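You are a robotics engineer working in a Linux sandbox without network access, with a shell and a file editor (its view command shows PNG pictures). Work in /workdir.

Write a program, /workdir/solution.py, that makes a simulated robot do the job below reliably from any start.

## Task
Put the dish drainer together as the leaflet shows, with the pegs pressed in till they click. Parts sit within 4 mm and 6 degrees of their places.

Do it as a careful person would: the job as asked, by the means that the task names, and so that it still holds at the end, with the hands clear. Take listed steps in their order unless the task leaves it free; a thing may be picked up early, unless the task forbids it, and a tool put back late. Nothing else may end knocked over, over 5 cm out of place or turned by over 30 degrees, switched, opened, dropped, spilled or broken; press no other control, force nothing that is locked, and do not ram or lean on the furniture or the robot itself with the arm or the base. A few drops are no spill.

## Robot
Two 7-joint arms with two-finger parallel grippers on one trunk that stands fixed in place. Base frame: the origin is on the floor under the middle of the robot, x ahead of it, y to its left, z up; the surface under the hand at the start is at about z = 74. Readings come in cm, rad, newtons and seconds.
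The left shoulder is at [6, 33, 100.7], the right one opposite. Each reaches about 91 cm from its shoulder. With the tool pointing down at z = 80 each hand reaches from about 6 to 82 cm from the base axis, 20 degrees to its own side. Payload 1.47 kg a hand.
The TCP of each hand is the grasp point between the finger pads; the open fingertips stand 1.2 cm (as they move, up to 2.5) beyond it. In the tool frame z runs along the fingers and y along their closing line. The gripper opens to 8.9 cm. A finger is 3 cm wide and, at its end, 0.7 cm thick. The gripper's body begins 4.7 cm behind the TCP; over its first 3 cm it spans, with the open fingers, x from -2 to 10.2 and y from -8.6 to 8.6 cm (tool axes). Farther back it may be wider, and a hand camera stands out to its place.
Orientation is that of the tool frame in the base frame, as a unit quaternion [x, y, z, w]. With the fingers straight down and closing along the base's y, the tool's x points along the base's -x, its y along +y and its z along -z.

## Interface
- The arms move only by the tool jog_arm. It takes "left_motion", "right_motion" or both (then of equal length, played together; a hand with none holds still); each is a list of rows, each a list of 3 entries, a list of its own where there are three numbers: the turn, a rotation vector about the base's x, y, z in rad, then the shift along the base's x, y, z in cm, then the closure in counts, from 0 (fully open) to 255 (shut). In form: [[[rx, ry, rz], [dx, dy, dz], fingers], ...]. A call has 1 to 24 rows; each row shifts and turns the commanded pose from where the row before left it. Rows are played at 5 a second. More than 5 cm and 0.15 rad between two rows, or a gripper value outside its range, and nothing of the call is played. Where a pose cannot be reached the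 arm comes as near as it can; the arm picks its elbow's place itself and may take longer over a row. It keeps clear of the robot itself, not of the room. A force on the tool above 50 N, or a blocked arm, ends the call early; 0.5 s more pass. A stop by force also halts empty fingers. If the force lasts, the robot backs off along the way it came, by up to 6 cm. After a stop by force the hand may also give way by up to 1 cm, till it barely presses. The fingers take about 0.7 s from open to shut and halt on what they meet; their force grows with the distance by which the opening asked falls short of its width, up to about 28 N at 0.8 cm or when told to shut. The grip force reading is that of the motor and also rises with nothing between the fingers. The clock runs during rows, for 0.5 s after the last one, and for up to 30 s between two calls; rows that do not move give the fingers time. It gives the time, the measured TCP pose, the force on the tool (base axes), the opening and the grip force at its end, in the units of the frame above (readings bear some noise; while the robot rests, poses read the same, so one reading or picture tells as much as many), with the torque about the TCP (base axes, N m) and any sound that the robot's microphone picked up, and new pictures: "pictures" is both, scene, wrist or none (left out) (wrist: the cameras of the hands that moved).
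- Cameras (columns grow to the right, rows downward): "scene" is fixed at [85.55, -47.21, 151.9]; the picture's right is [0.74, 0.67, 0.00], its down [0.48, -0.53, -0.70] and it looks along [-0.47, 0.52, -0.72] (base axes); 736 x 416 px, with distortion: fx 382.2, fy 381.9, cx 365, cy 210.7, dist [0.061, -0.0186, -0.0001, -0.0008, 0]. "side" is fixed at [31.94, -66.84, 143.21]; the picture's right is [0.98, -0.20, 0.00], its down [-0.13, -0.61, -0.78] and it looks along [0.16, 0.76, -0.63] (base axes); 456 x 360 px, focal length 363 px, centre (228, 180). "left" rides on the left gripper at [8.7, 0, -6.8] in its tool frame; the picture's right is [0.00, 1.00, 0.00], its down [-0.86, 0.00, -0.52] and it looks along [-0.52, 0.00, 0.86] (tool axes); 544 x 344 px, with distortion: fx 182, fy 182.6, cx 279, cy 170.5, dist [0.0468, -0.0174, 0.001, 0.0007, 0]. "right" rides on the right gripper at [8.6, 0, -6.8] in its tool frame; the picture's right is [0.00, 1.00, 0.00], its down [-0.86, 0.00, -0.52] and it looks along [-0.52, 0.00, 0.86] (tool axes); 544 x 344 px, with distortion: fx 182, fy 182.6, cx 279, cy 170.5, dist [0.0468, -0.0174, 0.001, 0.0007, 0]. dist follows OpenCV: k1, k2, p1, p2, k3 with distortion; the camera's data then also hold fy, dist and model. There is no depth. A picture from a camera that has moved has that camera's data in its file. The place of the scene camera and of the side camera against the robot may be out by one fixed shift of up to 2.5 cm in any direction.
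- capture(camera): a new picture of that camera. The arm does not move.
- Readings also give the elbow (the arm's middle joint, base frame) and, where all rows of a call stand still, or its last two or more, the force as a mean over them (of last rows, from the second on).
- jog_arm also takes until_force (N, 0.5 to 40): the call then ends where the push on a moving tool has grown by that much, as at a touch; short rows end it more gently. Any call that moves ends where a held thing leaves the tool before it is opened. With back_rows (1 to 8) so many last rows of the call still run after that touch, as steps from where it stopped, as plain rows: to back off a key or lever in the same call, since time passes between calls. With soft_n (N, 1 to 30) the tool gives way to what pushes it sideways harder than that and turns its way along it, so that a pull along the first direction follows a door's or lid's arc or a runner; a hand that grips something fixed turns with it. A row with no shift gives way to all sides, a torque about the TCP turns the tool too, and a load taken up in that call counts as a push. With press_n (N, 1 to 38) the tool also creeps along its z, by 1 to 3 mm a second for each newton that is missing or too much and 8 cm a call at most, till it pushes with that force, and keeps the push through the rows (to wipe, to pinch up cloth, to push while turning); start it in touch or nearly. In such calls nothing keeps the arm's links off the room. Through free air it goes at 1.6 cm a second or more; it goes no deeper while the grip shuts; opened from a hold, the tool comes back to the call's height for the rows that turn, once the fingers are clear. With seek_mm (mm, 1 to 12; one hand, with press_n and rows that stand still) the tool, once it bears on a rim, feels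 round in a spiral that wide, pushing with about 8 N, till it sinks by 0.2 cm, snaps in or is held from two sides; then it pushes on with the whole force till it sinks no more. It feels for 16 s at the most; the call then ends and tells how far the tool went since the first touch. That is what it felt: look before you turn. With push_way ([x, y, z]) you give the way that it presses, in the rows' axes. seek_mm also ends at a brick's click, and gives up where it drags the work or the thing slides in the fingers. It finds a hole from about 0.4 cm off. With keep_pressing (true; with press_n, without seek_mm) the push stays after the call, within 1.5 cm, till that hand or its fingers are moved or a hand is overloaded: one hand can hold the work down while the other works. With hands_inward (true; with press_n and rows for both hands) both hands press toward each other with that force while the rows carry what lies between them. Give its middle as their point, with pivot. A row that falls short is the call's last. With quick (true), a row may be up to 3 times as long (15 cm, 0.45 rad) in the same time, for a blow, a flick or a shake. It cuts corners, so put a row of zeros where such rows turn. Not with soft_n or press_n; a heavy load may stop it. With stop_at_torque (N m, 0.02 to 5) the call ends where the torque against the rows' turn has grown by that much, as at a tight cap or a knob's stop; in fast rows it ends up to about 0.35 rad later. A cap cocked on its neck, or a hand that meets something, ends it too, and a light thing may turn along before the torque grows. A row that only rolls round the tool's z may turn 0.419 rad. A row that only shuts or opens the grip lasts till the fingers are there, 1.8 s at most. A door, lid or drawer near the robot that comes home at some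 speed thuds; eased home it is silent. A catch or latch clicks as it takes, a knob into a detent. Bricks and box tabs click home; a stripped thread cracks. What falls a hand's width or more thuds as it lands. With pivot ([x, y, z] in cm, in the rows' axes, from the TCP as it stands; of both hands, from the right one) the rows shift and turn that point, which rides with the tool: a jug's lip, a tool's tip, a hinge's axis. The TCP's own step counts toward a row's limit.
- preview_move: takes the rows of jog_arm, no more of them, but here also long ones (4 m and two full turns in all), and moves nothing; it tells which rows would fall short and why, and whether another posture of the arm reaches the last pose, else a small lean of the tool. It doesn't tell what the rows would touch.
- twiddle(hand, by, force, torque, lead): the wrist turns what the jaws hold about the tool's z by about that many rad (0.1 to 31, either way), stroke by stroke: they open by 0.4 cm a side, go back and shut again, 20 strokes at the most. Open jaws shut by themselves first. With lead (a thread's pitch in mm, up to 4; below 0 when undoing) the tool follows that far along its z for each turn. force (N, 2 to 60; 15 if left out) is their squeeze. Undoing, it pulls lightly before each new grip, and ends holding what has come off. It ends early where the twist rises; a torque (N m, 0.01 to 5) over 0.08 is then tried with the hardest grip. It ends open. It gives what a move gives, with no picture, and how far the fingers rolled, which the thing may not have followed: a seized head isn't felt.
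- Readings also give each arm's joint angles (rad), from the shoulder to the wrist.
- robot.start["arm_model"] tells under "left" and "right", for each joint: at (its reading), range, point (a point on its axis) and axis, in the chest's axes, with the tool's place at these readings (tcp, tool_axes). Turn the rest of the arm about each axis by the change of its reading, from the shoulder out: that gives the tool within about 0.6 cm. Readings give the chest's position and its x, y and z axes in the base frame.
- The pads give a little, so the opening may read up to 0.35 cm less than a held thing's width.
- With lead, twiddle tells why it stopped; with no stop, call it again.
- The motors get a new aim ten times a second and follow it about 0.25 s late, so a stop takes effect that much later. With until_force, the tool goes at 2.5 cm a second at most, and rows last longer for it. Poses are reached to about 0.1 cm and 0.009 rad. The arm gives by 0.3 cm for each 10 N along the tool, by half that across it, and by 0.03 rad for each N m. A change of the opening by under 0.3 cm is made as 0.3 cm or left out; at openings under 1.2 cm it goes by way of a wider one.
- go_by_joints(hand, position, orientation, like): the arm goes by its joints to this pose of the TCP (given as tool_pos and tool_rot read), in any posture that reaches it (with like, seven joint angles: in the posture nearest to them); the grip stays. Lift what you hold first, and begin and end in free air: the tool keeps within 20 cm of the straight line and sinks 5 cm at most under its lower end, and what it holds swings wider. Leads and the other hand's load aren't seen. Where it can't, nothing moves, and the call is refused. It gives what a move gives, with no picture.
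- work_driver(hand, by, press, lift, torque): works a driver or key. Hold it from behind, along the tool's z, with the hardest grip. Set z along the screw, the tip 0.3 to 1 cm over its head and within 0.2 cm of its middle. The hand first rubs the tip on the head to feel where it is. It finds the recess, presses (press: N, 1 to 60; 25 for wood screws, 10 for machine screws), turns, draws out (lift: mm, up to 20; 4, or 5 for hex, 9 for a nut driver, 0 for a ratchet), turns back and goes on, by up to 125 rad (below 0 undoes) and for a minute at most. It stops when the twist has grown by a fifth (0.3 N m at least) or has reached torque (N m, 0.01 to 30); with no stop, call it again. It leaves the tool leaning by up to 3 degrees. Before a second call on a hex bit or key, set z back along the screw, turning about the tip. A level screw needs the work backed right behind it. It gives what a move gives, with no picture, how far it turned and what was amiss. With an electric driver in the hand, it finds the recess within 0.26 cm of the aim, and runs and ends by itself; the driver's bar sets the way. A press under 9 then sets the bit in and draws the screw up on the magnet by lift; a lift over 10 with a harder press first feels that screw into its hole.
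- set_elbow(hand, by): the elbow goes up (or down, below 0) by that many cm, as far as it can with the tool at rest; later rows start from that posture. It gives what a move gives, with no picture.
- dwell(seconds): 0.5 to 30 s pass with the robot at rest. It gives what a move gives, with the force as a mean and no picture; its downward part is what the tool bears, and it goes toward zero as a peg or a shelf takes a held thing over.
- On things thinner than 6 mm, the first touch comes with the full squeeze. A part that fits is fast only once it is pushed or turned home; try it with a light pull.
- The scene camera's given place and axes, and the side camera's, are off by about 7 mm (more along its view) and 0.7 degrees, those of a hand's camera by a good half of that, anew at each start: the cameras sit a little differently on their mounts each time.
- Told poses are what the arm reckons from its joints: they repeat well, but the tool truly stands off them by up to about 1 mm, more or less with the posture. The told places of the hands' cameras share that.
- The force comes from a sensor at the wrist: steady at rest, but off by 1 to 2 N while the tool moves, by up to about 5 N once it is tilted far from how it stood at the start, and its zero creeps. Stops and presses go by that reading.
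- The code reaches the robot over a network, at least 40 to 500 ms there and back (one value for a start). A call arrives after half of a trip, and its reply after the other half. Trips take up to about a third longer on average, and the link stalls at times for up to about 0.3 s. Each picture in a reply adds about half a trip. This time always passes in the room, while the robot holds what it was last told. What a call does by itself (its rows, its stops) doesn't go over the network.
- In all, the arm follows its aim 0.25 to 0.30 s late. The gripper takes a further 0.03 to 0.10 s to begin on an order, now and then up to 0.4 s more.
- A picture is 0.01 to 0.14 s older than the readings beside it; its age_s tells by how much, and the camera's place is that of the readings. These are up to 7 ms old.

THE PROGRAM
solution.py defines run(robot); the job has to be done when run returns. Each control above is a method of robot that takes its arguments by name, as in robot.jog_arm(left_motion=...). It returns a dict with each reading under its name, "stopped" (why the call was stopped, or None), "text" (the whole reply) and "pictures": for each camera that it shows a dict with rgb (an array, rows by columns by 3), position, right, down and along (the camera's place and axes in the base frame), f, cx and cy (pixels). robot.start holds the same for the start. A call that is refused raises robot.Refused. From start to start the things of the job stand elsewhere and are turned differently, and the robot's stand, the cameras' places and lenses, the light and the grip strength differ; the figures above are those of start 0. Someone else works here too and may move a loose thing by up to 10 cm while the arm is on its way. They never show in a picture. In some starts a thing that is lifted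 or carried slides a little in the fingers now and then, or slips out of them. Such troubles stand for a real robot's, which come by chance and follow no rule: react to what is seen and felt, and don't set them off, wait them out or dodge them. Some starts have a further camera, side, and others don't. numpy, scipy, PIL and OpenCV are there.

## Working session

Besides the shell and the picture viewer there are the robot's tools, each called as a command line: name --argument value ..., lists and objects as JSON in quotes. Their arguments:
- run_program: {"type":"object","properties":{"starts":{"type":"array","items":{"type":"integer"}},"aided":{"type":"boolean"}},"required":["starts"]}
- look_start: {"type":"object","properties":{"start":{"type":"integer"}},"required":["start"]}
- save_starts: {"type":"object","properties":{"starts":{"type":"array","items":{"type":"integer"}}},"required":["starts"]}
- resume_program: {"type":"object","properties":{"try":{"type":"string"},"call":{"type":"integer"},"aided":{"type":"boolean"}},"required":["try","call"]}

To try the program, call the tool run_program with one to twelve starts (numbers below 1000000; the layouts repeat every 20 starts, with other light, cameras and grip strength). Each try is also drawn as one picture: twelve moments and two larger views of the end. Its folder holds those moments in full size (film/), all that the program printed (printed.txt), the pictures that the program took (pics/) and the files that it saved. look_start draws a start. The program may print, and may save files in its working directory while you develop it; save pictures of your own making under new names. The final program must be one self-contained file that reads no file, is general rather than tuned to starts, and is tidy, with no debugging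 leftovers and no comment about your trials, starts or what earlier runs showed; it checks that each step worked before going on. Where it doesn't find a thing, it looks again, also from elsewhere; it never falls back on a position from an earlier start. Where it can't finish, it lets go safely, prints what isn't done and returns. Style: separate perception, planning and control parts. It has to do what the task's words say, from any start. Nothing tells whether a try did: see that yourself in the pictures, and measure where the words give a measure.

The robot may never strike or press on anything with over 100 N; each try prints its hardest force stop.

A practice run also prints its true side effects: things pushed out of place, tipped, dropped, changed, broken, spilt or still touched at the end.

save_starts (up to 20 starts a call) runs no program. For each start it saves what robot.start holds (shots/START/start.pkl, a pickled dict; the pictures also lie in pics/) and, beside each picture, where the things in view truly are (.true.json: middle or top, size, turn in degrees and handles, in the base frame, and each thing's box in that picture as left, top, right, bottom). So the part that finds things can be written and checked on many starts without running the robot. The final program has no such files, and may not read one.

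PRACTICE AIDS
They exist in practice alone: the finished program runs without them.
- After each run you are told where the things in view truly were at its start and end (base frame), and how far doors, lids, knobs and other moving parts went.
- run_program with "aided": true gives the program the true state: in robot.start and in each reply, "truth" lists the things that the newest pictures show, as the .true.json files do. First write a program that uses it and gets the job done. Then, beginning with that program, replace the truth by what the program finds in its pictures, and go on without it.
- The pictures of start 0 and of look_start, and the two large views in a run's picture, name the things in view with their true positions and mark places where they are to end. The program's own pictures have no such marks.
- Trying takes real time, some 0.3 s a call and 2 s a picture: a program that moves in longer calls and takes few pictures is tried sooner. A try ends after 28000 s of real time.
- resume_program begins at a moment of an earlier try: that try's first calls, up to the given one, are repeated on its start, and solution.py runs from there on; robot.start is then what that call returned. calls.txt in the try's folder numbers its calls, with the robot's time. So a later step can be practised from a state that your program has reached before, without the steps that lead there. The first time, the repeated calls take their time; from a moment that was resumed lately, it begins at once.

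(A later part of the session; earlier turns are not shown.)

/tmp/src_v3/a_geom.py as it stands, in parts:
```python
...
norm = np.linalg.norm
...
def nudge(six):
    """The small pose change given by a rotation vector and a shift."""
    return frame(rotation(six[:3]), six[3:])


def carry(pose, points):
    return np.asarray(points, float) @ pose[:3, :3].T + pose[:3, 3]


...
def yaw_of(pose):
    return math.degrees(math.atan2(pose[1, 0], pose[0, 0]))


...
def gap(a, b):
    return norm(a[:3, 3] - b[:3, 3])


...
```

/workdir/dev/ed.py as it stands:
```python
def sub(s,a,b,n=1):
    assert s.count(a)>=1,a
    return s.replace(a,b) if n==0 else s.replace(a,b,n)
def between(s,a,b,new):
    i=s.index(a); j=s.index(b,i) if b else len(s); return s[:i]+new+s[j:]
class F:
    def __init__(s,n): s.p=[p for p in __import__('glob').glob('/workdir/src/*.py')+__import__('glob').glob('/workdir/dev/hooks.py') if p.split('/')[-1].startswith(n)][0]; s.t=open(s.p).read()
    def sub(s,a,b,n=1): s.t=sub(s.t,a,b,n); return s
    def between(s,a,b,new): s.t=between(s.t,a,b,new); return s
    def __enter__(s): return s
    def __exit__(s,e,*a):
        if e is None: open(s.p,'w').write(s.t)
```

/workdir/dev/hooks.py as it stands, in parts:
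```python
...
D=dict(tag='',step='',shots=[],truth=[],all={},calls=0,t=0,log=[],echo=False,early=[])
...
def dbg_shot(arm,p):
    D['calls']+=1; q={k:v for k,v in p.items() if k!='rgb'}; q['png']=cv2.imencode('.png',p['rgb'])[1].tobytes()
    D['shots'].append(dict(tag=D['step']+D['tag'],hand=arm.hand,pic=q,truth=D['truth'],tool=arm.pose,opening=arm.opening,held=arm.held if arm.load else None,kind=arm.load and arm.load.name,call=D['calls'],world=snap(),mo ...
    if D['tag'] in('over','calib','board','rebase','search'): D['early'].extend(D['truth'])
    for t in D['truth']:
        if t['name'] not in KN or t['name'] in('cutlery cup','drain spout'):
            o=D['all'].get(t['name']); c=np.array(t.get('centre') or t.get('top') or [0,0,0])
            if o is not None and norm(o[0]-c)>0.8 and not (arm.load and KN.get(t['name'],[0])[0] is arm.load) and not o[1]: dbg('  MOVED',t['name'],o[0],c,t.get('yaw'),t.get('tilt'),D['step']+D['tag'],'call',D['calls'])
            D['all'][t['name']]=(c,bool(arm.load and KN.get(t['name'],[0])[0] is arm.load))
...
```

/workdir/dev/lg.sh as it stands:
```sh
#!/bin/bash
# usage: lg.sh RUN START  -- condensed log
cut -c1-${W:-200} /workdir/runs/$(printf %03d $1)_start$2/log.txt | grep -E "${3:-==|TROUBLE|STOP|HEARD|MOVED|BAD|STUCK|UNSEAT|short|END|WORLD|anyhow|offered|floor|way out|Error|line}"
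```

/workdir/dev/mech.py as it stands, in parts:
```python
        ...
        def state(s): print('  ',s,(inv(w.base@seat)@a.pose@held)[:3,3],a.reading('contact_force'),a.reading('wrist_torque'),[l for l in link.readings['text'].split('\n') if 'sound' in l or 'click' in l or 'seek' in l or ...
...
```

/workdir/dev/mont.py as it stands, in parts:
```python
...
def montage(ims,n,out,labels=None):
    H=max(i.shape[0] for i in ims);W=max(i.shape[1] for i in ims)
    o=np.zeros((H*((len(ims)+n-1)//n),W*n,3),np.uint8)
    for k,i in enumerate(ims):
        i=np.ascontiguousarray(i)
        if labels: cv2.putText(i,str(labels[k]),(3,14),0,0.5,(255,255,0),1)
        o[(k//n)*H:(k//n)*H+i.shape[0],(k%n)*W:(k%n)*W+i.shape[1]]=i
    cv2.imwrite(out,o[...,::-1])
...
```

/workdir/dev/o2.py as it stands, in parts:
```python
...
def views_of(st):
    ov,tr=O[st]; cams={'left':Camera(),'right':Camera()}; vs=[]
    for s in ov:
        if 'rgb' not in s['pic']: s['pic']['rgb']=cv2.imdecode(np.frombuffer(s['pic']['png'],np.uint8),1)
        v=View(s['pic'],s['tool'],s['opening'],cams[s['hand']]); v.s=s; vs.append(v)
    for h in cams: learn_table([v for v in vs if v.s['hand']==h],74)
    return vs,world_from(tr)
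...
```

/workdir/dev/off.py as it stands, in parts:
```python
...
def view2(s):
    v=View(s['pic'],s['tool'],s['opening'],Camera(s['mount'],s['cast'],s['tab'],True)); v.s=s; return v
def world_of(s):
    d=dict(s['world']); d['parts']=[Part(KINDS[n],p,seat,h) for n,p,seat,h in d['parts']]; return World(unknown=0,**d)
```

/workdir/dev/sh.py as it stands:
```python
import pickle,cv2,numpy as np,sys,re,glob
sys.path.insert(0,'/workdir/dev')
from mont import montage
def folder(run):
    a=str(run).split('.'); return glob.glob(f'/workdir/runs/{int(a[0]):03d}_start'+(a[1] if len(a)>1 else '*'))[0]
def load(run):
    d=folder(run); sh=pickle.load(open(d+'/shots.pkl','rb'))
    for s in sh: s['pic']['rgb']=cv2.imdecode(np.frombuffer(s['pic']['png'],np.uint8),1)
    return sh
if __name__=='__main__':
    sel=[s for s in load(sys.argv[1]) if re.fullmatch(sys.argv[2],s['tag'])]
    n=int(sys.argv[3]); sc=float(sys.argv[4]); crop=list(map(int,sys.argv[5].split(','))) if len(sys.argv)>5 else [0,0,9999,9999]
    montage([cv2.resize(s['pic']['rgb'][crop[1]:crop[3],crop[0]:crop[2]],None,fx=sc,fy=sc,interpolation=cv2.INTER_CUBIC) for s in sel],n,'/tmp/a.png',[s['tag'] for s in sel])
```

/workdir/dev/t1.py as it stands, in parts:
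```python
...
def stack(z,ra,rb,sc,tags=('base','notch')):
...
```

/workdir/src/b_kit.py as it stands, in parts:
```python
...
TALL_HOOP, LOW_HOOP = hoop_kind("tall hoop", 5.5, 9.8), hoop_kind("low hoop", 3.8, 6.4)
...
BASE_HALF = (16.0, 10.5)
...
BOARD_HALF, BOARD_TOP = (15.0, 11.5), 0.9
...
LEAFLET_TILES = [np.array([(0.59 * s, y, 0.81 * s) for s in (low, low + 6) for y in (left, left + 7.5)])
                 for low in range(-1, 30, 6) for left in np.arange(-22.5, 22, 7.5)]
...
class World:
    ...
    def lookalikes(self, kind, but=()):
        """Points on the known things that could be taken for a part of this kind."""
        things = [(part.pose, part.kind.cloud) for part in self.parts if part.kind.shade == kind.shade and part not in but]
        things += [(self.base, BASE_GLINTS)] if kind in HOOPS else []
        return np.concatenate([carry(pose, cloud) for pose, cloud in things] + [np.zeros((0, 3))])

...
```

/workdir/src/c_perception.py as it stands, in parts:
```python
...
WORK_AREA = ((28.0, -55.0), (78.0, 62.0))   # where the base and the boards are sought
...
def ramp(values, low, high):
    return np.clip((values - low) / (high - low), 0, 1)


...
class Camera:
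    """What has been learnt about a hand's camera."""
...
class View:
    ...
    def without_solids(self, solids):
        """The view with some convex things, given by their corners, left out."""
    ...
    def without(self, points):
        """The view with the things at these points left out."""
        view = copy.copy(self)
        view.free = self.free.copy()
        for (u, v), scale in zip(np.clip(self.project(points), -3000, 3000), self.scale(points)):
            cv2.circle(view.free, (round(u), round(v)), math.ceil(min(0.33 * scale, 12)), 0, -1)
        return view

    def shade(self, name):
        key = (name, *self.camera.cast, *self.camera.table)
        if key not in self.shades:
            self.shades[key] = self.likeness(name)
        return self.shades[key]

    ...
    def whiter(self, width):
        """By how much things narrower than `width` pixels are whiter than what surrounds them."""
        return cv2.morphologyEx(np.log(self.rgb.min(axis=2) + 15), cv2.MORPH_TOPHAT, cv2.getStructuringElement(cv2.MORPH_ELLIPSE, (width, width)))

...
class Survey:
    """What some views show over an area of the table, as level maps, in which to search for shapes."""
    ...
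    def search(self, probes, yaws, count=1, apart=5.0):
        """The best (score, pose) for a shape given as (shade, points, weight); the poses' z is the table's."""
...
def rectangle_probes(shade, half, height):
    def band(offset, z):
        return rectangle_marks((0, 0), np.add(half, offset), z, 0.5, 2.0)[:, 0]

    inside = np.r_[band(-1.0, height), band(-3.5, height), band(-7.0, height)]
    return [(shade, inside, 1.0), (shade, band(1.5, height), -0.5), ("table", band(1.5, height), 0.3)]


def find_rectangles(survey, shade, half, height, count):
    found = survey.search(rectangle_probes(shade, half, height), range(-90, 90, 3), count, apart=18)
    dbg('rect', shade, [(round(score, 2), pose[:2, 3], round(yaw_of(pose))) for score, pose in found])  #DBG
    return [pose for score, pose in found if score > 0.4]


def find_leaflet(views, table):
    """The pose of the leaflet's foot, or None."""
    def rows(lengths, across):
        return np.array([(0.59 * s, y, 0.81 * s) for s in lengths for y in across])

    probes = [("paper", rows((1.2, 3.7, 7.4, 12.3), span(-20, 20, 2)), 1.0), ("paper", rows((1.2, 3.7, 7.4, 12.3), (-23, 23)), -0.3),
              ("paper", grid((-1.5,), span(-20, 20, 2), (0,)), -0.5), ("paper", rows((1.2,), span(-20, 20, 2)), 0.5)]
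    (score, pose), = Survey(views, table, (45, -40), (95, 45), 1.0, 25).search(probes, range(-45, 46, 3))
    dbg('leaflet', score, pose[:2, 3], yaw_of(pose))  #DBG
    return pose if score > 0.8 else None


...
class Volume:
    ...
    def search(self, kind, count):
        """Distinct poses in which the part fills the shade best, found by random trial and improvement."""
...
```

```bash
cd /workdir; export OMP_NUM_THREADS=1; cp -r src /tmp/src_v4; PYTHONPATH=dev python3 - <<'E'
from ed import F
with F('c_') as f:
    f.sub('''# Hues are (ln green/red, ln green/blue).
BASE_HUE, WOOD_HUE = np.array([0.0, 0.05]), np.array([-0.22, 0.42])
''','''# A hue is (greenness, warmth), made from ln green/red and ln green/blue. Sun and shade change the warmth alone.
HUE_AXES = np.array([[0.8, 0.6], [-0.6, 0.8]], np.float32)
''')
    f.sub('''    cast: np.ndarray = field(default_factory=lambda: np.zeros(2))   # the hue that it adds
''','')
    f.sub("self.hue = np.stack([green - red, green - blue], -1)","self.hue = np.stack([green - red, green - blue], -1) @ HUE_AXES.T")
    f.sub("key = (name, *self.camera.cast, *self.camera.table)","key = (name, *self.camera.table)")
    f.between('        hue = self.hue - self.camera.cast','    def whiter','''        greener, warmer = np.moveaxis(self.hue - self.camera.table[:2], -1, 0)
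        smooth, lighter = cv2.GaussianBlur(greener, (0, 0), 1.0), self.grey - self.camera.table[2]
        neutral = ramp(abs(smooth + 0.11), 0.08, 0.05) * ramp(abs(warmer), 0.33, 0.23)
        return {"green": lambda: ramp(1.1 * greener - 0.2 * warmer, 0.09, 0.29) * ramp(0.6 * greener + 0.8 * warmer, 0.12, 0.32),
                "wood": lambda: ramp(warmer, 0.18, 0.3) * ramp(greener, 0.18, 0.06) * ramp(lighter, -0.7, -0.4),
                "table": lambda: ramp(abs(smooth), 0.07, 0.04) * ramp(abs(warmer), 0.33, 0.23) * ramp(lighter, -0.9, -0.6),
                "base": lambda: neutral * ramp(lighter, -0.8, -0.6),
                "paper": lambda: neutral * ramp(lighter, -0.1, 0.25),
                "metal": lambda: ramp(smooth, -0.03, -0.07) * ramp(warmer, 0.26, 0.12),
                "chrome": lambda: ramp(self.whiter(7), 0.08, 0.3) * ramp(warmer, 0.34, 0.2),
                "cream": lambda: ramp(self.whiter(61), 0.2, 0.4) * ramp(warmer, 0.34, 0.2)}[name]().astype(np.float32)

''')
    f.between('    base = base @ nudge(state[6:])\n    floor','\n\n# ----','''    camera.calibrated = True
    return base @ nudge(state[6:])
''')
    f.between('    counts, edges = np.histogramdd','\n\ndef rectangle_probes','''    likely = colours[(colours[:, 1] < np.percentile(colours[:, 1], 20) + 0.25) & (colours[:, 0] < 0.4)]
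    counts, edges = np.histogram(likely[:, 0], bins=80, range=(-0.4, 0.4))
    commonest = edges[ndimage.gaussian_filter1d(counts, 1.5).argmax()] + 0.005
    views[0].camera.table = np.median(likely[abs(likely[:, 0] - commonest) < 0.03], axis=0)
''')
E
grep -n "cast" src/*.py dev/*.py | cut -c1-140
sed -i 's/cast=arm.camera.cast.copy(),//' dev/hooks.py
python3 - <<'E'
s=open('/workdir/dev/off.py').read()
s=s.replace("Camera(s['mount'],s['cast'],s['tab'],True)","Camera(s['mount'],np.r_[HUE_AXES@s['tab'][:2],s['tab'][2]] if 'cast' in s else s['tab'],True)")
open('/workdir/dev/off.py','w').write(s)
E
cd dev; cat > o3.py <<'E'
from o2 import *
D['echo']=False
def err(p,t,per=180):
    return '%4.1f,%3.0f'%(norm((p-t)[:2,3]),(yaw_of(p)-yaw_of(t)+per/2)%per-per/2)
for st in [int(a) for a in sys.argv[1:]] or sorted(O):
    vs,w=views_of(st); sv=Survey(vs,74,*WORK_AREA,1.0,22)
    B=sv.search(rectangle_probes('base',BASE_HALF,2),range(-90,90,3),2,18); W=sv.search(rectangle_probes('wood',BOARD_HALF,1),range(-90,90,3),3,18)
    D['log']=[]; L=find_leaflet(vs,74)
    near=lambda p:min((w.cup_board,w.hoop_board),key=lambda b:gap(b,p))
    print('%3d'%st,vs[0].camera.table.round(2),'B %.2f %s (%.2f)'%(B[0][0],err(B[0][1],w.base),B[1][0]),'W',' '.join('%.2f %s'%(s,err(p,near(p))) for s,p in W[:2]),'(%.2f)'%W[2][0],'L',D['log'][-1].split()[1],err(L,w.leaflet) if L is not None and w.leaflet is not None else None)
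E
python3 o3.py
```

```text
src/c_perception.py:246:    """Learns a camera's mount and colour cast from views of the empty base. Gives the base's pose, or None."""
dev/hooks.py:17:    D['shots'].append(dict(tag=D['step']+D['tag'],hand=arm.hand,pic=q,truth=D['truth'],tool=arm.pose,opening=arm.opening,hel
dev/off.py:33:    v=View(s['pic'],s['tool'],s['opening'],Camera(s['mount'],s['cast'],s['tab'],True)); v.s=s; return v
dev/w3.py:19:        for s in ss: s['cast'],s['mount']=last['cast'],last['mount']
  0 [0.14 0.   4.74] B 1.63  0.8, -3 (0.78) W 1.41  1.0,  0 1.15  1.1, -3 (0.68) L 1.819  0.5,  0
  1 [0.12 0.03 4.79] B 1.63  0.4,  3 (0.66) W 1.55  0.7,  0 1.23  1.0,  2 (0.20) L 1.707  1.5, -1
  2 [0.14 0.06 4.75] B 1.63  0.3,  2 (0.91) W 1.36  0.9,  3 0.99  0.6,  1 (0.25) L 1.323  0.8,  1
  3 [0.13 0.11 4.7 ] B 1.66  0.3, -1 (0.71) W 1.50  0.5,  1 1.11  0.5,  0 (0.16) L 1.61  0.4,  1
  4 [0.13 0.07 4.6 ] B 1.65  1.0, -2 (0.79) W 1.48  0.4,  0 1.12  0.4,  0 (0.57) L 1.69  1.2, -1
  5 [ 0.16 -0.    4.88] B 0.48  0.5,  1 (0.38) W 1.11  0.5,  1 0.90  1.2,  2 (0.05) L 0.354 None
  6 [0.15 0.06 4.91] B 1.61  0.3,  1 (0.53) W 1.44  0.1,  0 1.16  0.8,  2 (0.23) L 1.381  1.3,  1
  7 [ 0.18 -0.02  4.96] B 1.52  0.1,  0 (0.90) W 1.28  0.6, -1 1.28  0.2,  1 (0.20) L 1.394  0.2,  2
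  8 [0.16 0.09 4.86] B 1.62  0.5, -3 (0.66) W 1.35  0.6,  2 1.34  0.7,  0 (0.47) L 1.636  1.7, -2
  9 [0.14 0.1  4.69] B 1.59  0.2, -1 (0.82) W 1.39  0.6,  0 1.18  0.7,  0 (0.18) L 1.396  1.2, -2
 23 [ 0.17 -0.04  4.77] B 1.66  0.3,  2 (0.69) W 1.59  0.5,  1 1.01  1.1,  3 (0.28) L 1.774  0.4,  1
 24 [0.12 0.07 4.85] B 1.70  0.9,  1 (0.81) W 1.48  0.4,  3 1.13  0.4,  0 (0.51) L 1.757  1.2, -1
 25 [0.16 0.07 4.63] B 0.50  0.5,  1 (0.35) W 1.10  0.5,  1 0.91  1.2,  2 (0.03) L 0.33 None
 26 [0.18 0.05 4.79] B 1.65  0.3,  1 (0.60) W 1.39  0.1,  0 1.04  0.8,  2 (0.16) L 1.573  1.6, -2
 27 [0.16 0.07 4.78] B 1.50  0.1, -3 (0.91) W 1.41  0.2,  1 1.40  1.0, -1 (0.60) L 1.452  0.8, -1
 29 [0.15 0.06 4.58] B 1.57  0.2, -1 (0.81) W 1.52  0.6,  0 1.18  0.7,  0 (0.19) L 1.583  0.3,  1
 41 [0.12 0.08 4.94] B 1.58  0.4, -3 (0.66) W 1.54  0.7,  0 1.26  1.0,  2 (0.10) L 1.469  0.2, -1
 81 [ 0.12 -0.06  4.88] B 1.60  1.1,  0 (0.43) W 1.41  0.7,  0 1.28  0.9,  2 (0.15) L 1.758  0.9, -1
 86 [ 0.15 -0.04  4.85] B 1.70  0.3,  1 (0.58) W 1.59  0.1,  3 1.16  0.8, -1 (0.26) L 1.681  0.2, -2
 89 [0.14 0.1  4.63] B 1.52  0.2, -1 (0.81) W 1.57  0.9,  0 1.21  0.7,  0 (0.24) L 1.825  0.3,  1
104 [0.18 0.01 4.79] B 1.68  0.9, -2 (0.73) W 1.42  0.4,  0 1.06  0.4,  0 (0.46) L 1.605  0.6, -1
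105 [0.15 0.04 4.54] B 0.45  0.5, -2 (0.33) W 1.11  0.5,  1 0.85  1.2,  2 (0.07) L 0.335 None
109 [0.18 0.04 4.46] B 1.49  0.2, -1 (0.76) W 1.53  1.4,  0 1.17  0.7,  0 (0.23) L 1.849  0.3,  1
125 [0.16 0.08 4.99] B 0.47  0.9,  1 (0.34) W 1.17  0.5, -5 0.95  0.6, -1 (0.04) L 0.169 None
128 [0.13 0.01 4.92] B 1.52  0.5,  0 (0.66) W 1.30  0.4, -1 1.29  0.7,  0 (0.42) L 1.486  0.8, -2
145 [ 0.14 -0.08  4.8 ] B 0.52  1.3, -2 (0.35) W 1.05  0.5, -2 0.70  2.1, -4 (0.01) L 0.367 None
169 [0.14 0.   4.66] B 1.55  0.2, -1 (0.79) W 1.51  0.6,  0 1.21  0.7,  0 (0.20) L 1.741  0.7, -2
```

```bash
cd /workdir; export OMP_NUM_THREADS=1; PYTHONPATH=dev python3 - <<'E'
from ed import F
with F('c_') as f:
    f.sub("mount and colour cast from","mount from")
    f.sub('''"""Sets the camera's table colour: the commonest one in the work area."""''','''"""Sets the camera's table colour: the greenest of the common colours in the work area."""''')
    f.between("    likely = colours[(colours[:, 1]",'\n\ndef rectangle_probes','''    counts, edges = np.histogram(colours[:, 0], bins=80, range=(-0.4, 0.4))
    counts = ndimage.gaussian_filter1d(counts.astype(float), 1.5)
    common = (counts == ndimage.maximum_filter1d(counts, 5)) & (counts > 0.25 * counts.max())
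    views[0].camera.table = np.median(colours[abs(colours[:, 0] - edges[:-1][common][-1]) < 0.03], axis=0)
''')
E
cd dev; sed -i "s/vs\[0\].camera.table.round(2)/vs[0].camera.table.round(2),vs[3].camera.table.round(2)/" o3.py; python3 o3.py
```

```text
  0 [0.14 0.   4.74] [0.15 0.05 4.47] B 1.63  0.8, -3 (0.78) W 1.41  1.0,  0 1.15  1.1, -3 (0.68) L 1.819  0.5,  0
  1 [0.12 0.03 4.79] [ 0.16 -0.05  4.79] B 1.63  0.4,  3 (0.66) W 1.56  0.7,  0 1.23  1.0,  2 (0.20) L 1.708  1.5, -1
  2 [0.14 0.06 4.75] [0.12 0.05 4.61] B 1.63  0.3,  2 (0.91) W 1.36  0.9,  3 0.99  0.6,  1 (0.25) L 1.329  0.8,  1
  3 [0.13 0.11 4.69] [0.14 0.08 4.84] B 1.66  0.3, -1 (0.71) W 1.50  0.5,  1 1.11  0.5,  0 (0.16) L 1.612  0.4,  1
  4 [0.13 0.07 4.6 ] [0.15 0.07 4.56] B 1.66  1.0, -2 (0.79) W 1.48  0.4,  0 1.12  0.4,  0 (0.57) L 1.69  1.2, -1
  5 [ 0.16 -0.    4.88] [0.16 0.02 4.72] B 1.69  0.5,  1 (0.84) W 1.41  0.5,  1 1.33  1.2,  2 (0.20) L 1.667  0.7, -1
  6 [0.15 0.06 4.91] [0.13 0.08 4.91] B 1.61  0.3,  1 (0.53) W 1.44  0.1,  0 1.16  0.8,  2 (0.23) L 1.381  1.3,  1
  7 [ 0.18 -0.02  4.97] [0.17 0.02 4.78] B 1.53  0.1,  0 (0.89) W 1.28  0.2,  1 1.28  0.6, -1 (0.20) L 1.384  0.2,  2
  8 [0.16 0.09 4.86] [0.13 0.14 4.98] B 1.62  0.5, -3 (0.65) W 1.36  0.6,  2 1.34  0.7,  0 (0.48) L 1.633  1.7, -2
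  9 [0.14 0.1  4.69] [0.15 0.09 4.68] B 1.60  0.2, -1 (0.82) W 1.40  0.6,  0 1.18  0.7,  0 (0.18) L 1.405  1.2, -2
 23 [ 0.17 -0.04  4.76] [0.16 0.02 4.7 ] B 1.66  0.3,  2 (0.69) W 1.59  0.5,  1 1.01  1.1,  3 (0.28) L 1.8  0.4,  1
 24 [0.12 0.07 4.85] [0.13 0.06 4.66] B 1.71  0.9,  1 (0.81) W 1.48  0.4,  3 1.13  0.4,  0 (0.51) L 1.759  1.2, -1
 25 [0.16 0.07 4.63] [0.14 0.1  4.6 ] B 1.65  0.5, -2 (0.80) W 1.40  0.5,  1 1.34  1.2,  2 (0.18) L 1.645  0.7, -1
 26 [0.18 0.05 4.78] [0.16 0.08 4.83] B 1.65  0.3,  1 (0.60) W 1.39  0.1,  0 1.04  0.8,  2 (0.16) L 1.575  1.6, -2
 27 [0.16 0.07 4.78] [0.19 0.05 4.82] B 1.51  0.1, -3 (0.91) W 1.41  0.2,  1 1.40  1.0, -1 (0.60) L 1.453  0.8, -1
 29 [0.15 0.06 4.58] [0.13 0.09 4.66] B 1.58  0.2, -1 (0.81) W 1.53  0.6,  0 1.18  0.7,  0 (0.20) L 1.59  0.3,  1
 41 [0.12 0.08 4.95] [0.1  0.09 5.06] B 1.58  0.4, -3 (0.66) W 1.54  0.7,  0 1.26  1.0,  2 (0.10) L 1.459  0.2, -1
 81 [ 0.12 -0.06  4.88] [ 0.13 -0.07  4.71] B 1.60  1.1,  0 (0.43) W 1.42  0.7,  0 1.28  0.9,  2 (0.15) L 1.759  0.9, -1
 86 [ 0.15 -0.04  4.86] [ 0.14 -0.01  4.77] B 1.70  0.3,  1 (0.58) W 1.59  0.1,  3 1.16  0.8, -1 (0.26) L 1.681  0.2, -2
 89 [0.14 0.1  4.63] [0.15 0.11 4.5 ] B 1.53  0.2, -1 (0.81) W 1.57  0.9,  0 1.21  0.7,  0 (0.24) L 1.829  0.3,  1
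104 [0.18 0.01 4.79] [0.14 0.07 4.87] B 1.68  0.9, -2 (0.72) W 1.43  0.4,  0 1.06  0.4,  0 (0.46) L 1.606  0.6, -1
105 [0.15 0.04 4.54] [ 0.18 -0.03  4.39] B 1.65  0.5,  1 (0.84) W 1.43  0.5, -2 1.26  1.2, -4 (0.33) L 1.717  0.3, -1
109 [0.18 0.04 4.46] [0.18 0.04 4.45] B 1.49  0.2, -1 (0.76) W 1.54  1.4,  0 1.17  0.7,  0 (0.23) L 1.855  0.3,  1
125 [0.15 0.08 4.99] [0.15 0.11 5.  ] B 1.68  0.9,  1 (0.83) W 1.40  0.5, -5 1.34  0.6, -1 (0.18) L 1.428  0.7, -1
128 [0.13 0.01 4.93] [0.11 0.12 4.92] B 1.52  0.5,  0 (0.66) W 1.30  0.4, -1 1.29  0.7,  0 (0.41) L 1.483  0.8, -2
145 [ 0.14 -0.08  4.8 ] [ 0.17 -0.15  4.73] B 1.61  0.5,  1 (0.82) W 1.37  0.5, -2 1.12  1.2,  2 (0.23) L 1.71  0.7, -1
169 [0.14 0.   4.66] [0.12 0.07 4.56] B 1.56  0.2, -1 (0.79) W 1.51  0.6,  0 1.21  0.7,  0 (0.20) L 1.742  0.7, -2
```

```bash
cd /workdir; sed -i 's/if score > 0.4\]/if score > 0.6]/; s/return pose if score > 0.8 else None/return pose if score > 0.9 else None/' src/c_perception.py; cd dev; export OMP_NUM_THREADS=1; W=190 ./lg.sh 22 89 '==|TROUBLE|STOP|MOVED|anyhow' | sed -n 5,16p; python3 - <<'E'
from sh import *
sh=load('22.89')
sel=[s for s in sh if s['tag'].endswith('search')][:6]+[s for s in sh if s['tag'].endswith('close')][:3]
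print([t for t in sel[0]['truth'] if 'tall' in t['name'] and t['centre'][2]<78])
montage([s['pic']['rgb'] for s in sel],3,'/tmp/a.png',[s['tag'] for s in sel])
E
```

```text
== 2tal_ left cost 0.0 lean 20 w 0.6 at [0.  0.  9.5] fitting True aside False t 360.4 call 188
== 3tal_ left cost 0.0 lean 20 w 0.6 at [0.  0.  9.5] fitting True aside False t 414.0 call 218
== 4tal_ left cost 0.0 lean 20 w 0.6 at [0.  0.  9.5] fitting True aside False t 463.9 call 250
  STOP 264 hover stopped in row 16 (left hand): the held thing left the tool; the commanded pose is now the measured one 0.0 4.6 [38.19, -11.17, 97.91] [24.1, -52.09, 108.04]
TROUBLE 4tal_hover the tall hoop slipped out of the fingers call 264
 anyhow tall hoop [(29, 86), (32, 87), (78, 153), (29, 105), (31, 81), (58, 214)] T d=[-12.06 -13.22   1.57] yaw=6.2 tilt=90/88.1 BAD
 anyhow tall hoop [(70, 222), (53, 206), (47, 223), (51, 249), (35, 186), (55, 246)] T d=[ 1.29  4.31 19.87] yaw=82.8 tilt=90/76.2 BAD
 anyhow tall hoop [(59, 231), (80, 186), (76, 175), (66, 228), (93, 204), (77, 246)] T d=[-13.86  -9.9    1.92] yaw=10.5 tilt=90/81.8 BAD
 anyhow tall hoop [(19, 100), (23, 111), (20, 84), (13, 91), (19, 34), (27, 126)] T d=[-0.89 -0.81 -1.4 ] yaw=-5.5 tilt=0/31.0 BAD
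 anyhow tall hoop [(0, 0), (0, 0), (0, 0), (17, 52), (22, 71), (11, 51)] T d=[-0.13 -1.09 -1.57] yaw=-7.8 tilt=0/32.6 BAD
 anyhow tall hoop [(26, 109), (25, 99), (28, 117), (27, 120), (35, 89), (23, 117)] T d=[-7.85 12.9  12.71] yaw=-19.7 tilt=90/82.5 BAD
 anyhow tall hoop [(52, 162), (26, 118), (59, 221), (57, 217), (62, 223), (54, 100)] T d=[-7.47  9.7  35.58] yaw=72.2 tilt=90/83.8 BAD
[{'name': 'tall hoop', 'centre': [41.6, -10.3, 76.3], 'size': [0.6, 11.7, 9.8], 'yaw': -80.0, 'tilt': 90, 'foot_top_z': [74.8, 77.8]}]
```

View /tmp/a.png

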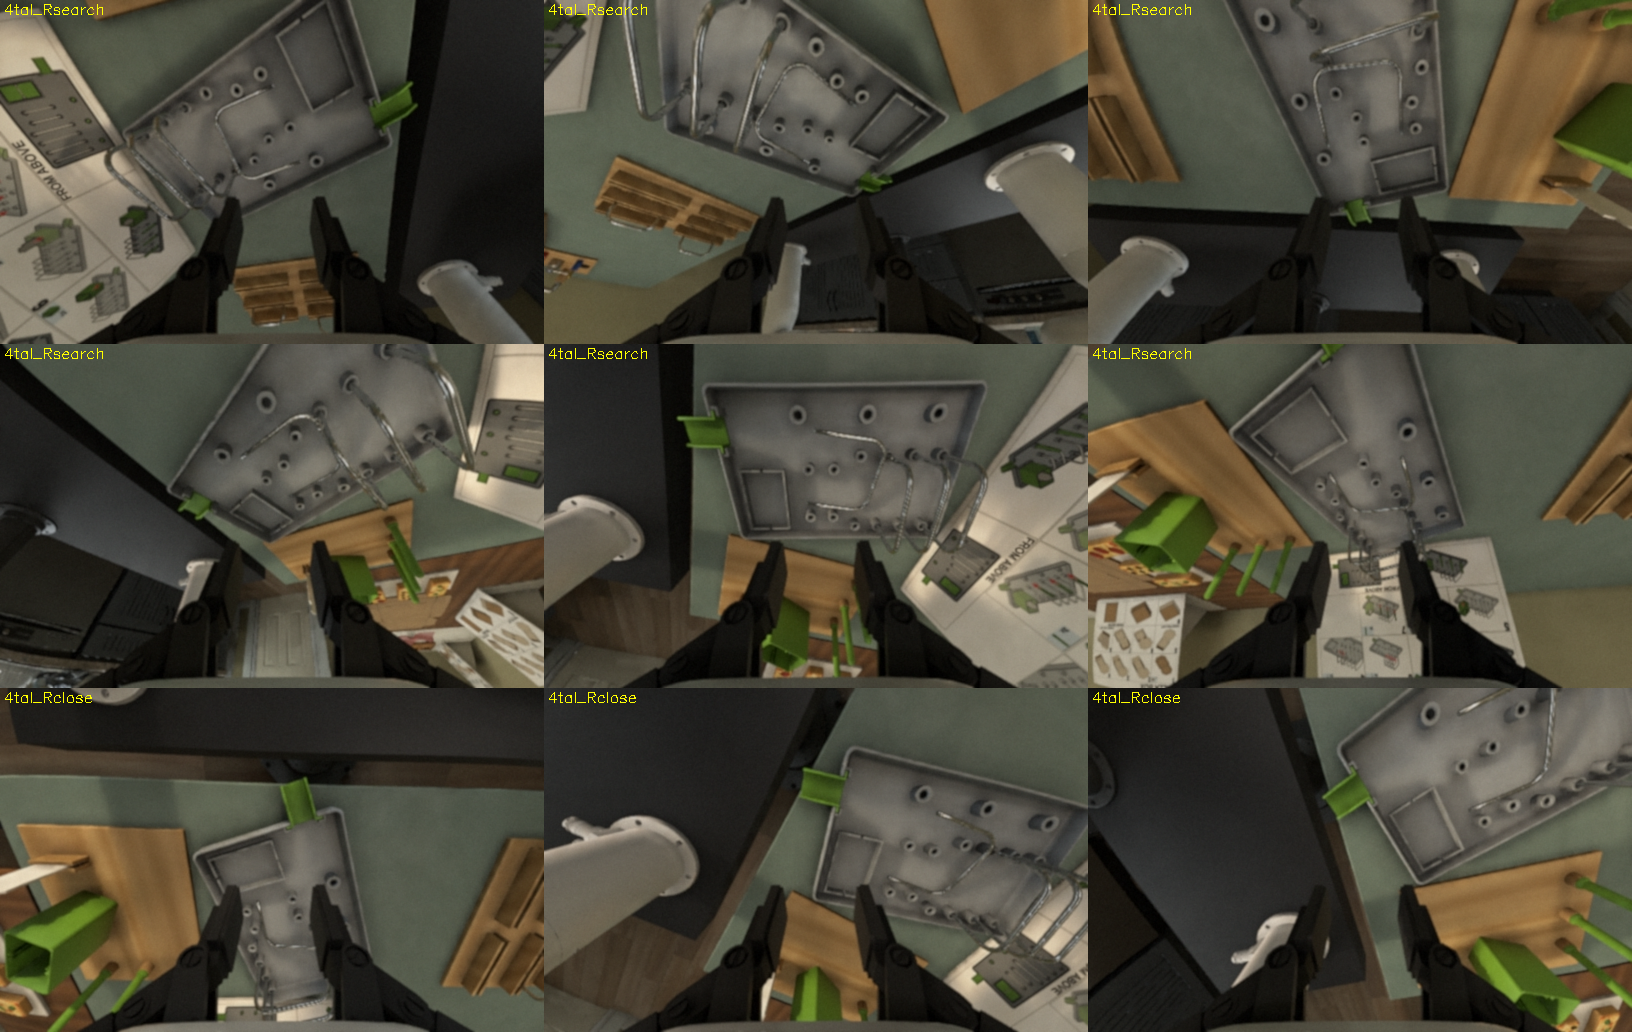

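```bash
cd /workdir/dev; export OMP_NUM_THREADS=1; sed -n 212,293p ../src/b_kit.py; cat > o4.py <<'E'
from off import *
sh=load('22.89')
sel=[s for s in sh if s['tag'].endswith('search')][:6]
w=world_of(sel[0]); vs=[view2(s) for s in sel]
leaflet = carry(w.leaflet, LEAFLET_TILES)
vs2=[v.without(w.lookalikes(TALL_HOOP)).without_solids(leaflet) for v in vs]
montage([(np.dstack([v.shade('chrome'),v.shade('chrome'),0.5*(1-v.free)])*255).astype(np.uint8) for v in vs2],3,'/tmp/a.png')
E
python3 o4.py
```

```text
    def astray(self):
        """True for a loose part that doesn't stand as it was laid out."""
        return self.seat is None and not self.in_holder and (self.kind not in (CUP, SPOUT) or tilt_of(self.pose) > 30)


@dataclass
class World:
    """What is known of the work table. A part that a hand holds isn't among the parts."""
    table: float = 74.0
    unknown: float = LEAFLET_HEIGHT     # how high things that haven't been found yet may stand
    base: np.ndarray = None
    hoop_board: np.ndarray = None
    cup_board: np.ndarray = None
    leaflet: np.ndarray = None
    parts: list = field(default_factory=list)

    def move_base(self, pose):
        self.base = self.flat(pose)
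        for part in self.seated():
            part.pose = self.base @ part.seat

    def flat(self, pose):
        return upright(*pose[:2, 3], self.table, yaw_of(pose))

    def seated(self):
        return [part for part in self.parts if part.seat is not None]

    def loose(self, *kinds):
        return [part for part in self.parts if part.seat is None and part.kind in kinds]

    def free_bores(self):
        feet = [carry(part.seat, foot) for part in self.seated() if part.kind in (PEG, *HOOPS)
                for foot in (part.kind.pieces[0][0], part.kind.pieces[0][-1])]
        return [k for k, bore in enumerate(BORES) if all(norm((foot - bore)[:2]) > 1 for foot in feet)]

    def empty_holders(self):
        """(the kinds that it is for, pose) of each holder in which no part is known to stand."""
        holders = ([(HOOPS, self.hoop_board @ slot) for slot in HOOP_SLOTS] + [((DIVIDER,), self.cup_board @ DIVIDER_SLOT)]
                   + [((PEG,), self.cup_board @ holder) for holder in PEG_HOLDERS])
        return [(kinds, pose) for kinds, pose in holders if all(gap(part.pose, pose) > 3 for part in self.parts if part.in_holder)]

    def floor(self, points, margin=0.0):
        """Height of the surface under each point, or within the margin beside it."""
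        height = np.full(len(points), self.table)
        for pose, half, top in ((self.hoop_board, BOARD_HALF, BOARD_TOP), (self.cup_board, BOARD_HALF, BOARD_TOP),
                                (self.base, BASE_HALF, BASE_FLOOR)):
            if pose is not None:
                height[np.all(abs(carry(inv(pose), points)[:, :2]) < np.add(half, margin), axis=1)] = self.table + top
        return height

    def rested(self, kind, pose):
        """The pose, raised if the part would else reach into the surface under it."""
        points = carry(pose, kind.cloud)
        return raised(pose, np.clip(np.sort(self.floor(points) - points[:, 2])[-4], 0, 0.3))

    def open_steps(self):
        return [(kind, seat) for kind, seat in STEPS
                if not any(part.kind is kind and gap(part.seat, seat) < 0.1 for part in self.seated())]

    def add_found(self, kind, pose):
        """Takes note of a part that was missing. It counts as fitted if it has fallen right into a seat."""
        for seat in (seat @ turn("z", angle) for step, seat in self.open_steps() if step is kind for angle in kind.turns):
            offset = carry(pose, kind.middle) - carry(self.base @ seat, kind.middle)
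            if norm(offset[:2]) < 0.45 and offset[2] < 0.25 and (tilt_of(pose) if kind is PEG else angle_between(pose, self.base @ seat)) < 7:
                self.parts.append(Part(kind, self.base @ seat, seat))
                return
        self.parts.append(Part(kind, self.rested(kind, pose)))

    def lookalikes(self, kind, but=()):
        """Points on the known things that could be taken for a part of this kind."""
        things = [(part.pose, part.kind.cloud) for part in self.parts if part.kind.shade == kind.shade and part not in but]
        things += [(self.base, BASE_GLINTS)] if kind in HOOPS else []
        return np.concatenate([carry(pose, cloud) for pose, cloud in things] + [np.zeros((0, 3))])

    def part_cloud(self, but=()):
        return np.concatenate([carry(part.pose, part.kind.cloud) for part in self.parts if part not in but] + [np.zeros((1, 3))])

    def obstacles(self, but=()):
        things = [(self.hoop_board, HOOP_RAILS), (self.cup_board, CUP_BOARD_HOLDERS), (self.leaflet, LEAFLET_CLOUD), (self.base, BASE_CLOUD)]
        return np.concatenate([carry(pose, cloud) for pose, cloud in things if pose is not None] + [self.part_cloud(but)])
```

View /tmp/a.png

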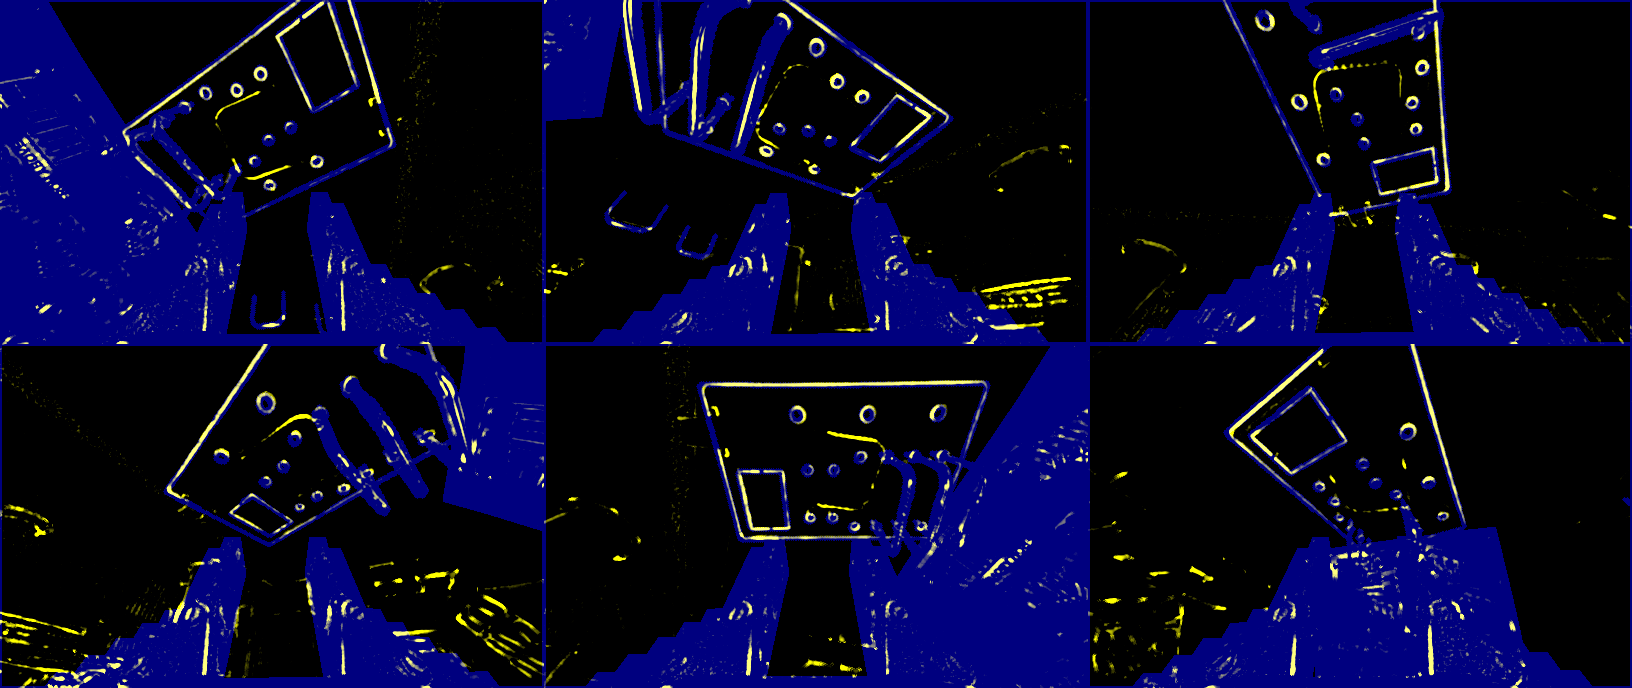

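```bash
cd /workdir/dev; for f in b1 b2 b3 b4; do echo "--- $f"; head -c 900 $f.py; done; ls *.pkl /tmp/*.pkl 2>/dev/null
```

```text
--- b1
from off import *
import off
D['echo']=False
rng=np.random.default_rng(0); cases=[]
for r in sys.argv[1:]:
    sh=load(r)
    for i,s in enumerate(sh):
        if re.fullmatch(r'\d(tal|low)_pre',s['tag']) and i+1<len(sh) and sh[i+1]['tag'].endswith('at'):
            w=world_of(s); part=min(w.parts,key=lambda p:norm(p.centre-sh[i+1]['tool'][:3,3]))
            if not part.in_holder: continue
            D['truth']=s['truth']; t=true_of(part.kind,part.pose)
            for k in range(5): cases.append((view2(s),view2(sh[i+1]),w,part,part.pose@shift(*rng.normal(size=2)*0.1*(k>0)),np.array(t['centre'])))
for wd in (0,0.15,0.3,0.6):
    off.WOODY=wd; out=[]
    for a,b,w,part,p,c in cases:
        f=fit_upright([a],part.kind,p,w.part_cloud([part])); g=fit_upright([a,b],part.kind,f.pose,w.part_cloud([part]))
        out.append([f.share,g.share,*abs((c-carry(f.pose,part.kind.middle))@p[:3,:2]),--- b2
from off import *
import off
D['echo']=False
def pairs(runs,pat='near|in'):
    out=[]
    for r in runs:
        sh=load(r)
        for i,s in enumerate(sh[:-1]):
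            if re.search(f'_R*({pat})$',s['tag']) and s['held'] is not None and sh[i+1]['hand']!=s['hand'] and sh[i+1]['tag']==s['tag']:
                w=world_of(s); k=KINDS[s['kind']]; D['truth']=s['truth']+sh[i+1]['truth']; t=true_of(k,s['tool']@s['held'])
                if t is None: continue
                v=view2(sh[i+1]).without_hand(s['tool'],gripper_boxes(s['opening'])); v.tool=s['tool']
                f=fit_base([v],w.base,w.free_bores(),w.part_cloud(),carry(s['held'],k.cloud),(0.5,0.25))
                if f.share>0.5 and f.matched>30: v=v.moved(w.base@inv(f.pose))
                it=inv(s['tool']); hold=Hold(inv(s['held']),np.array(k.hold,float),k.width,0,True)
                out.append((r+s['tag'],view2(s).mo--- b3
from b2 import *
P=pairs(sys.argv[1:]); rng=np.random.default_rng(0); rows=[]
def grab(held,k,*fits): D['f']=fits
off.dbg_fits=grab
for n,own,others,k,held,pivot,cloud,c in P:
    foot=np.array([[0,0,0.]]) if k not in HOOPS else k.pieces[0][[0,-1]]
    for s in (0,0.35,0.6,1.1):
        a=rng.uniform(0,6.28); prior=held@pivot@shift(s*np.cos(a),0,s*np.sin(a))@turn('y',rng.normal()*2*(s>0))@inv(pivot)
        fit_in_hand(own,others,k,prior,pivot,cloud); e,u,b=D['f']
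        def err(f): d=carry(inv(held)@f.pose,foot)-foot; return norm(d[:,:2],axis=1).max(),abs(d[:,2]).max()
        rows.append((n,k.name,s,u.matched,u.sought,b.matched,b.sought,offset_between(k,b.pose,e.pose),*err(e),*err(b)))
pickle.dump(rows,open('/tmp/b3_'+sys.argv[1]+'.pkl','wb'))
--- b4
import pickle,glob,numpy as np
rows=[r for f in glob.glob('/tmp/b3_*.pkl') for r in pickle.load(open(f,'rb'))]
for k in dict.fromkeys(r[1] for r in rows):
    print(k)
    for s in (0,0.35,0.6,1.1):
        print('  ',s,' '.join(f"{r[0][-2:]}:{r[5]-r[3]:+d}/{r[5]/max(r[6],1)-r[3]/max(r[4],1):.2f}({r[8]:.1f},{r[9]:.1f}>{r[10]:.1f},{r[11]:.1f})".replace('0.','.') for r in rows if r[1]==k and r[2]==s))
/tmp/b3_13.2.pkl
/tmp/b3_13.6.pkl
/tmp/ba0.pkl
over.pkl
```

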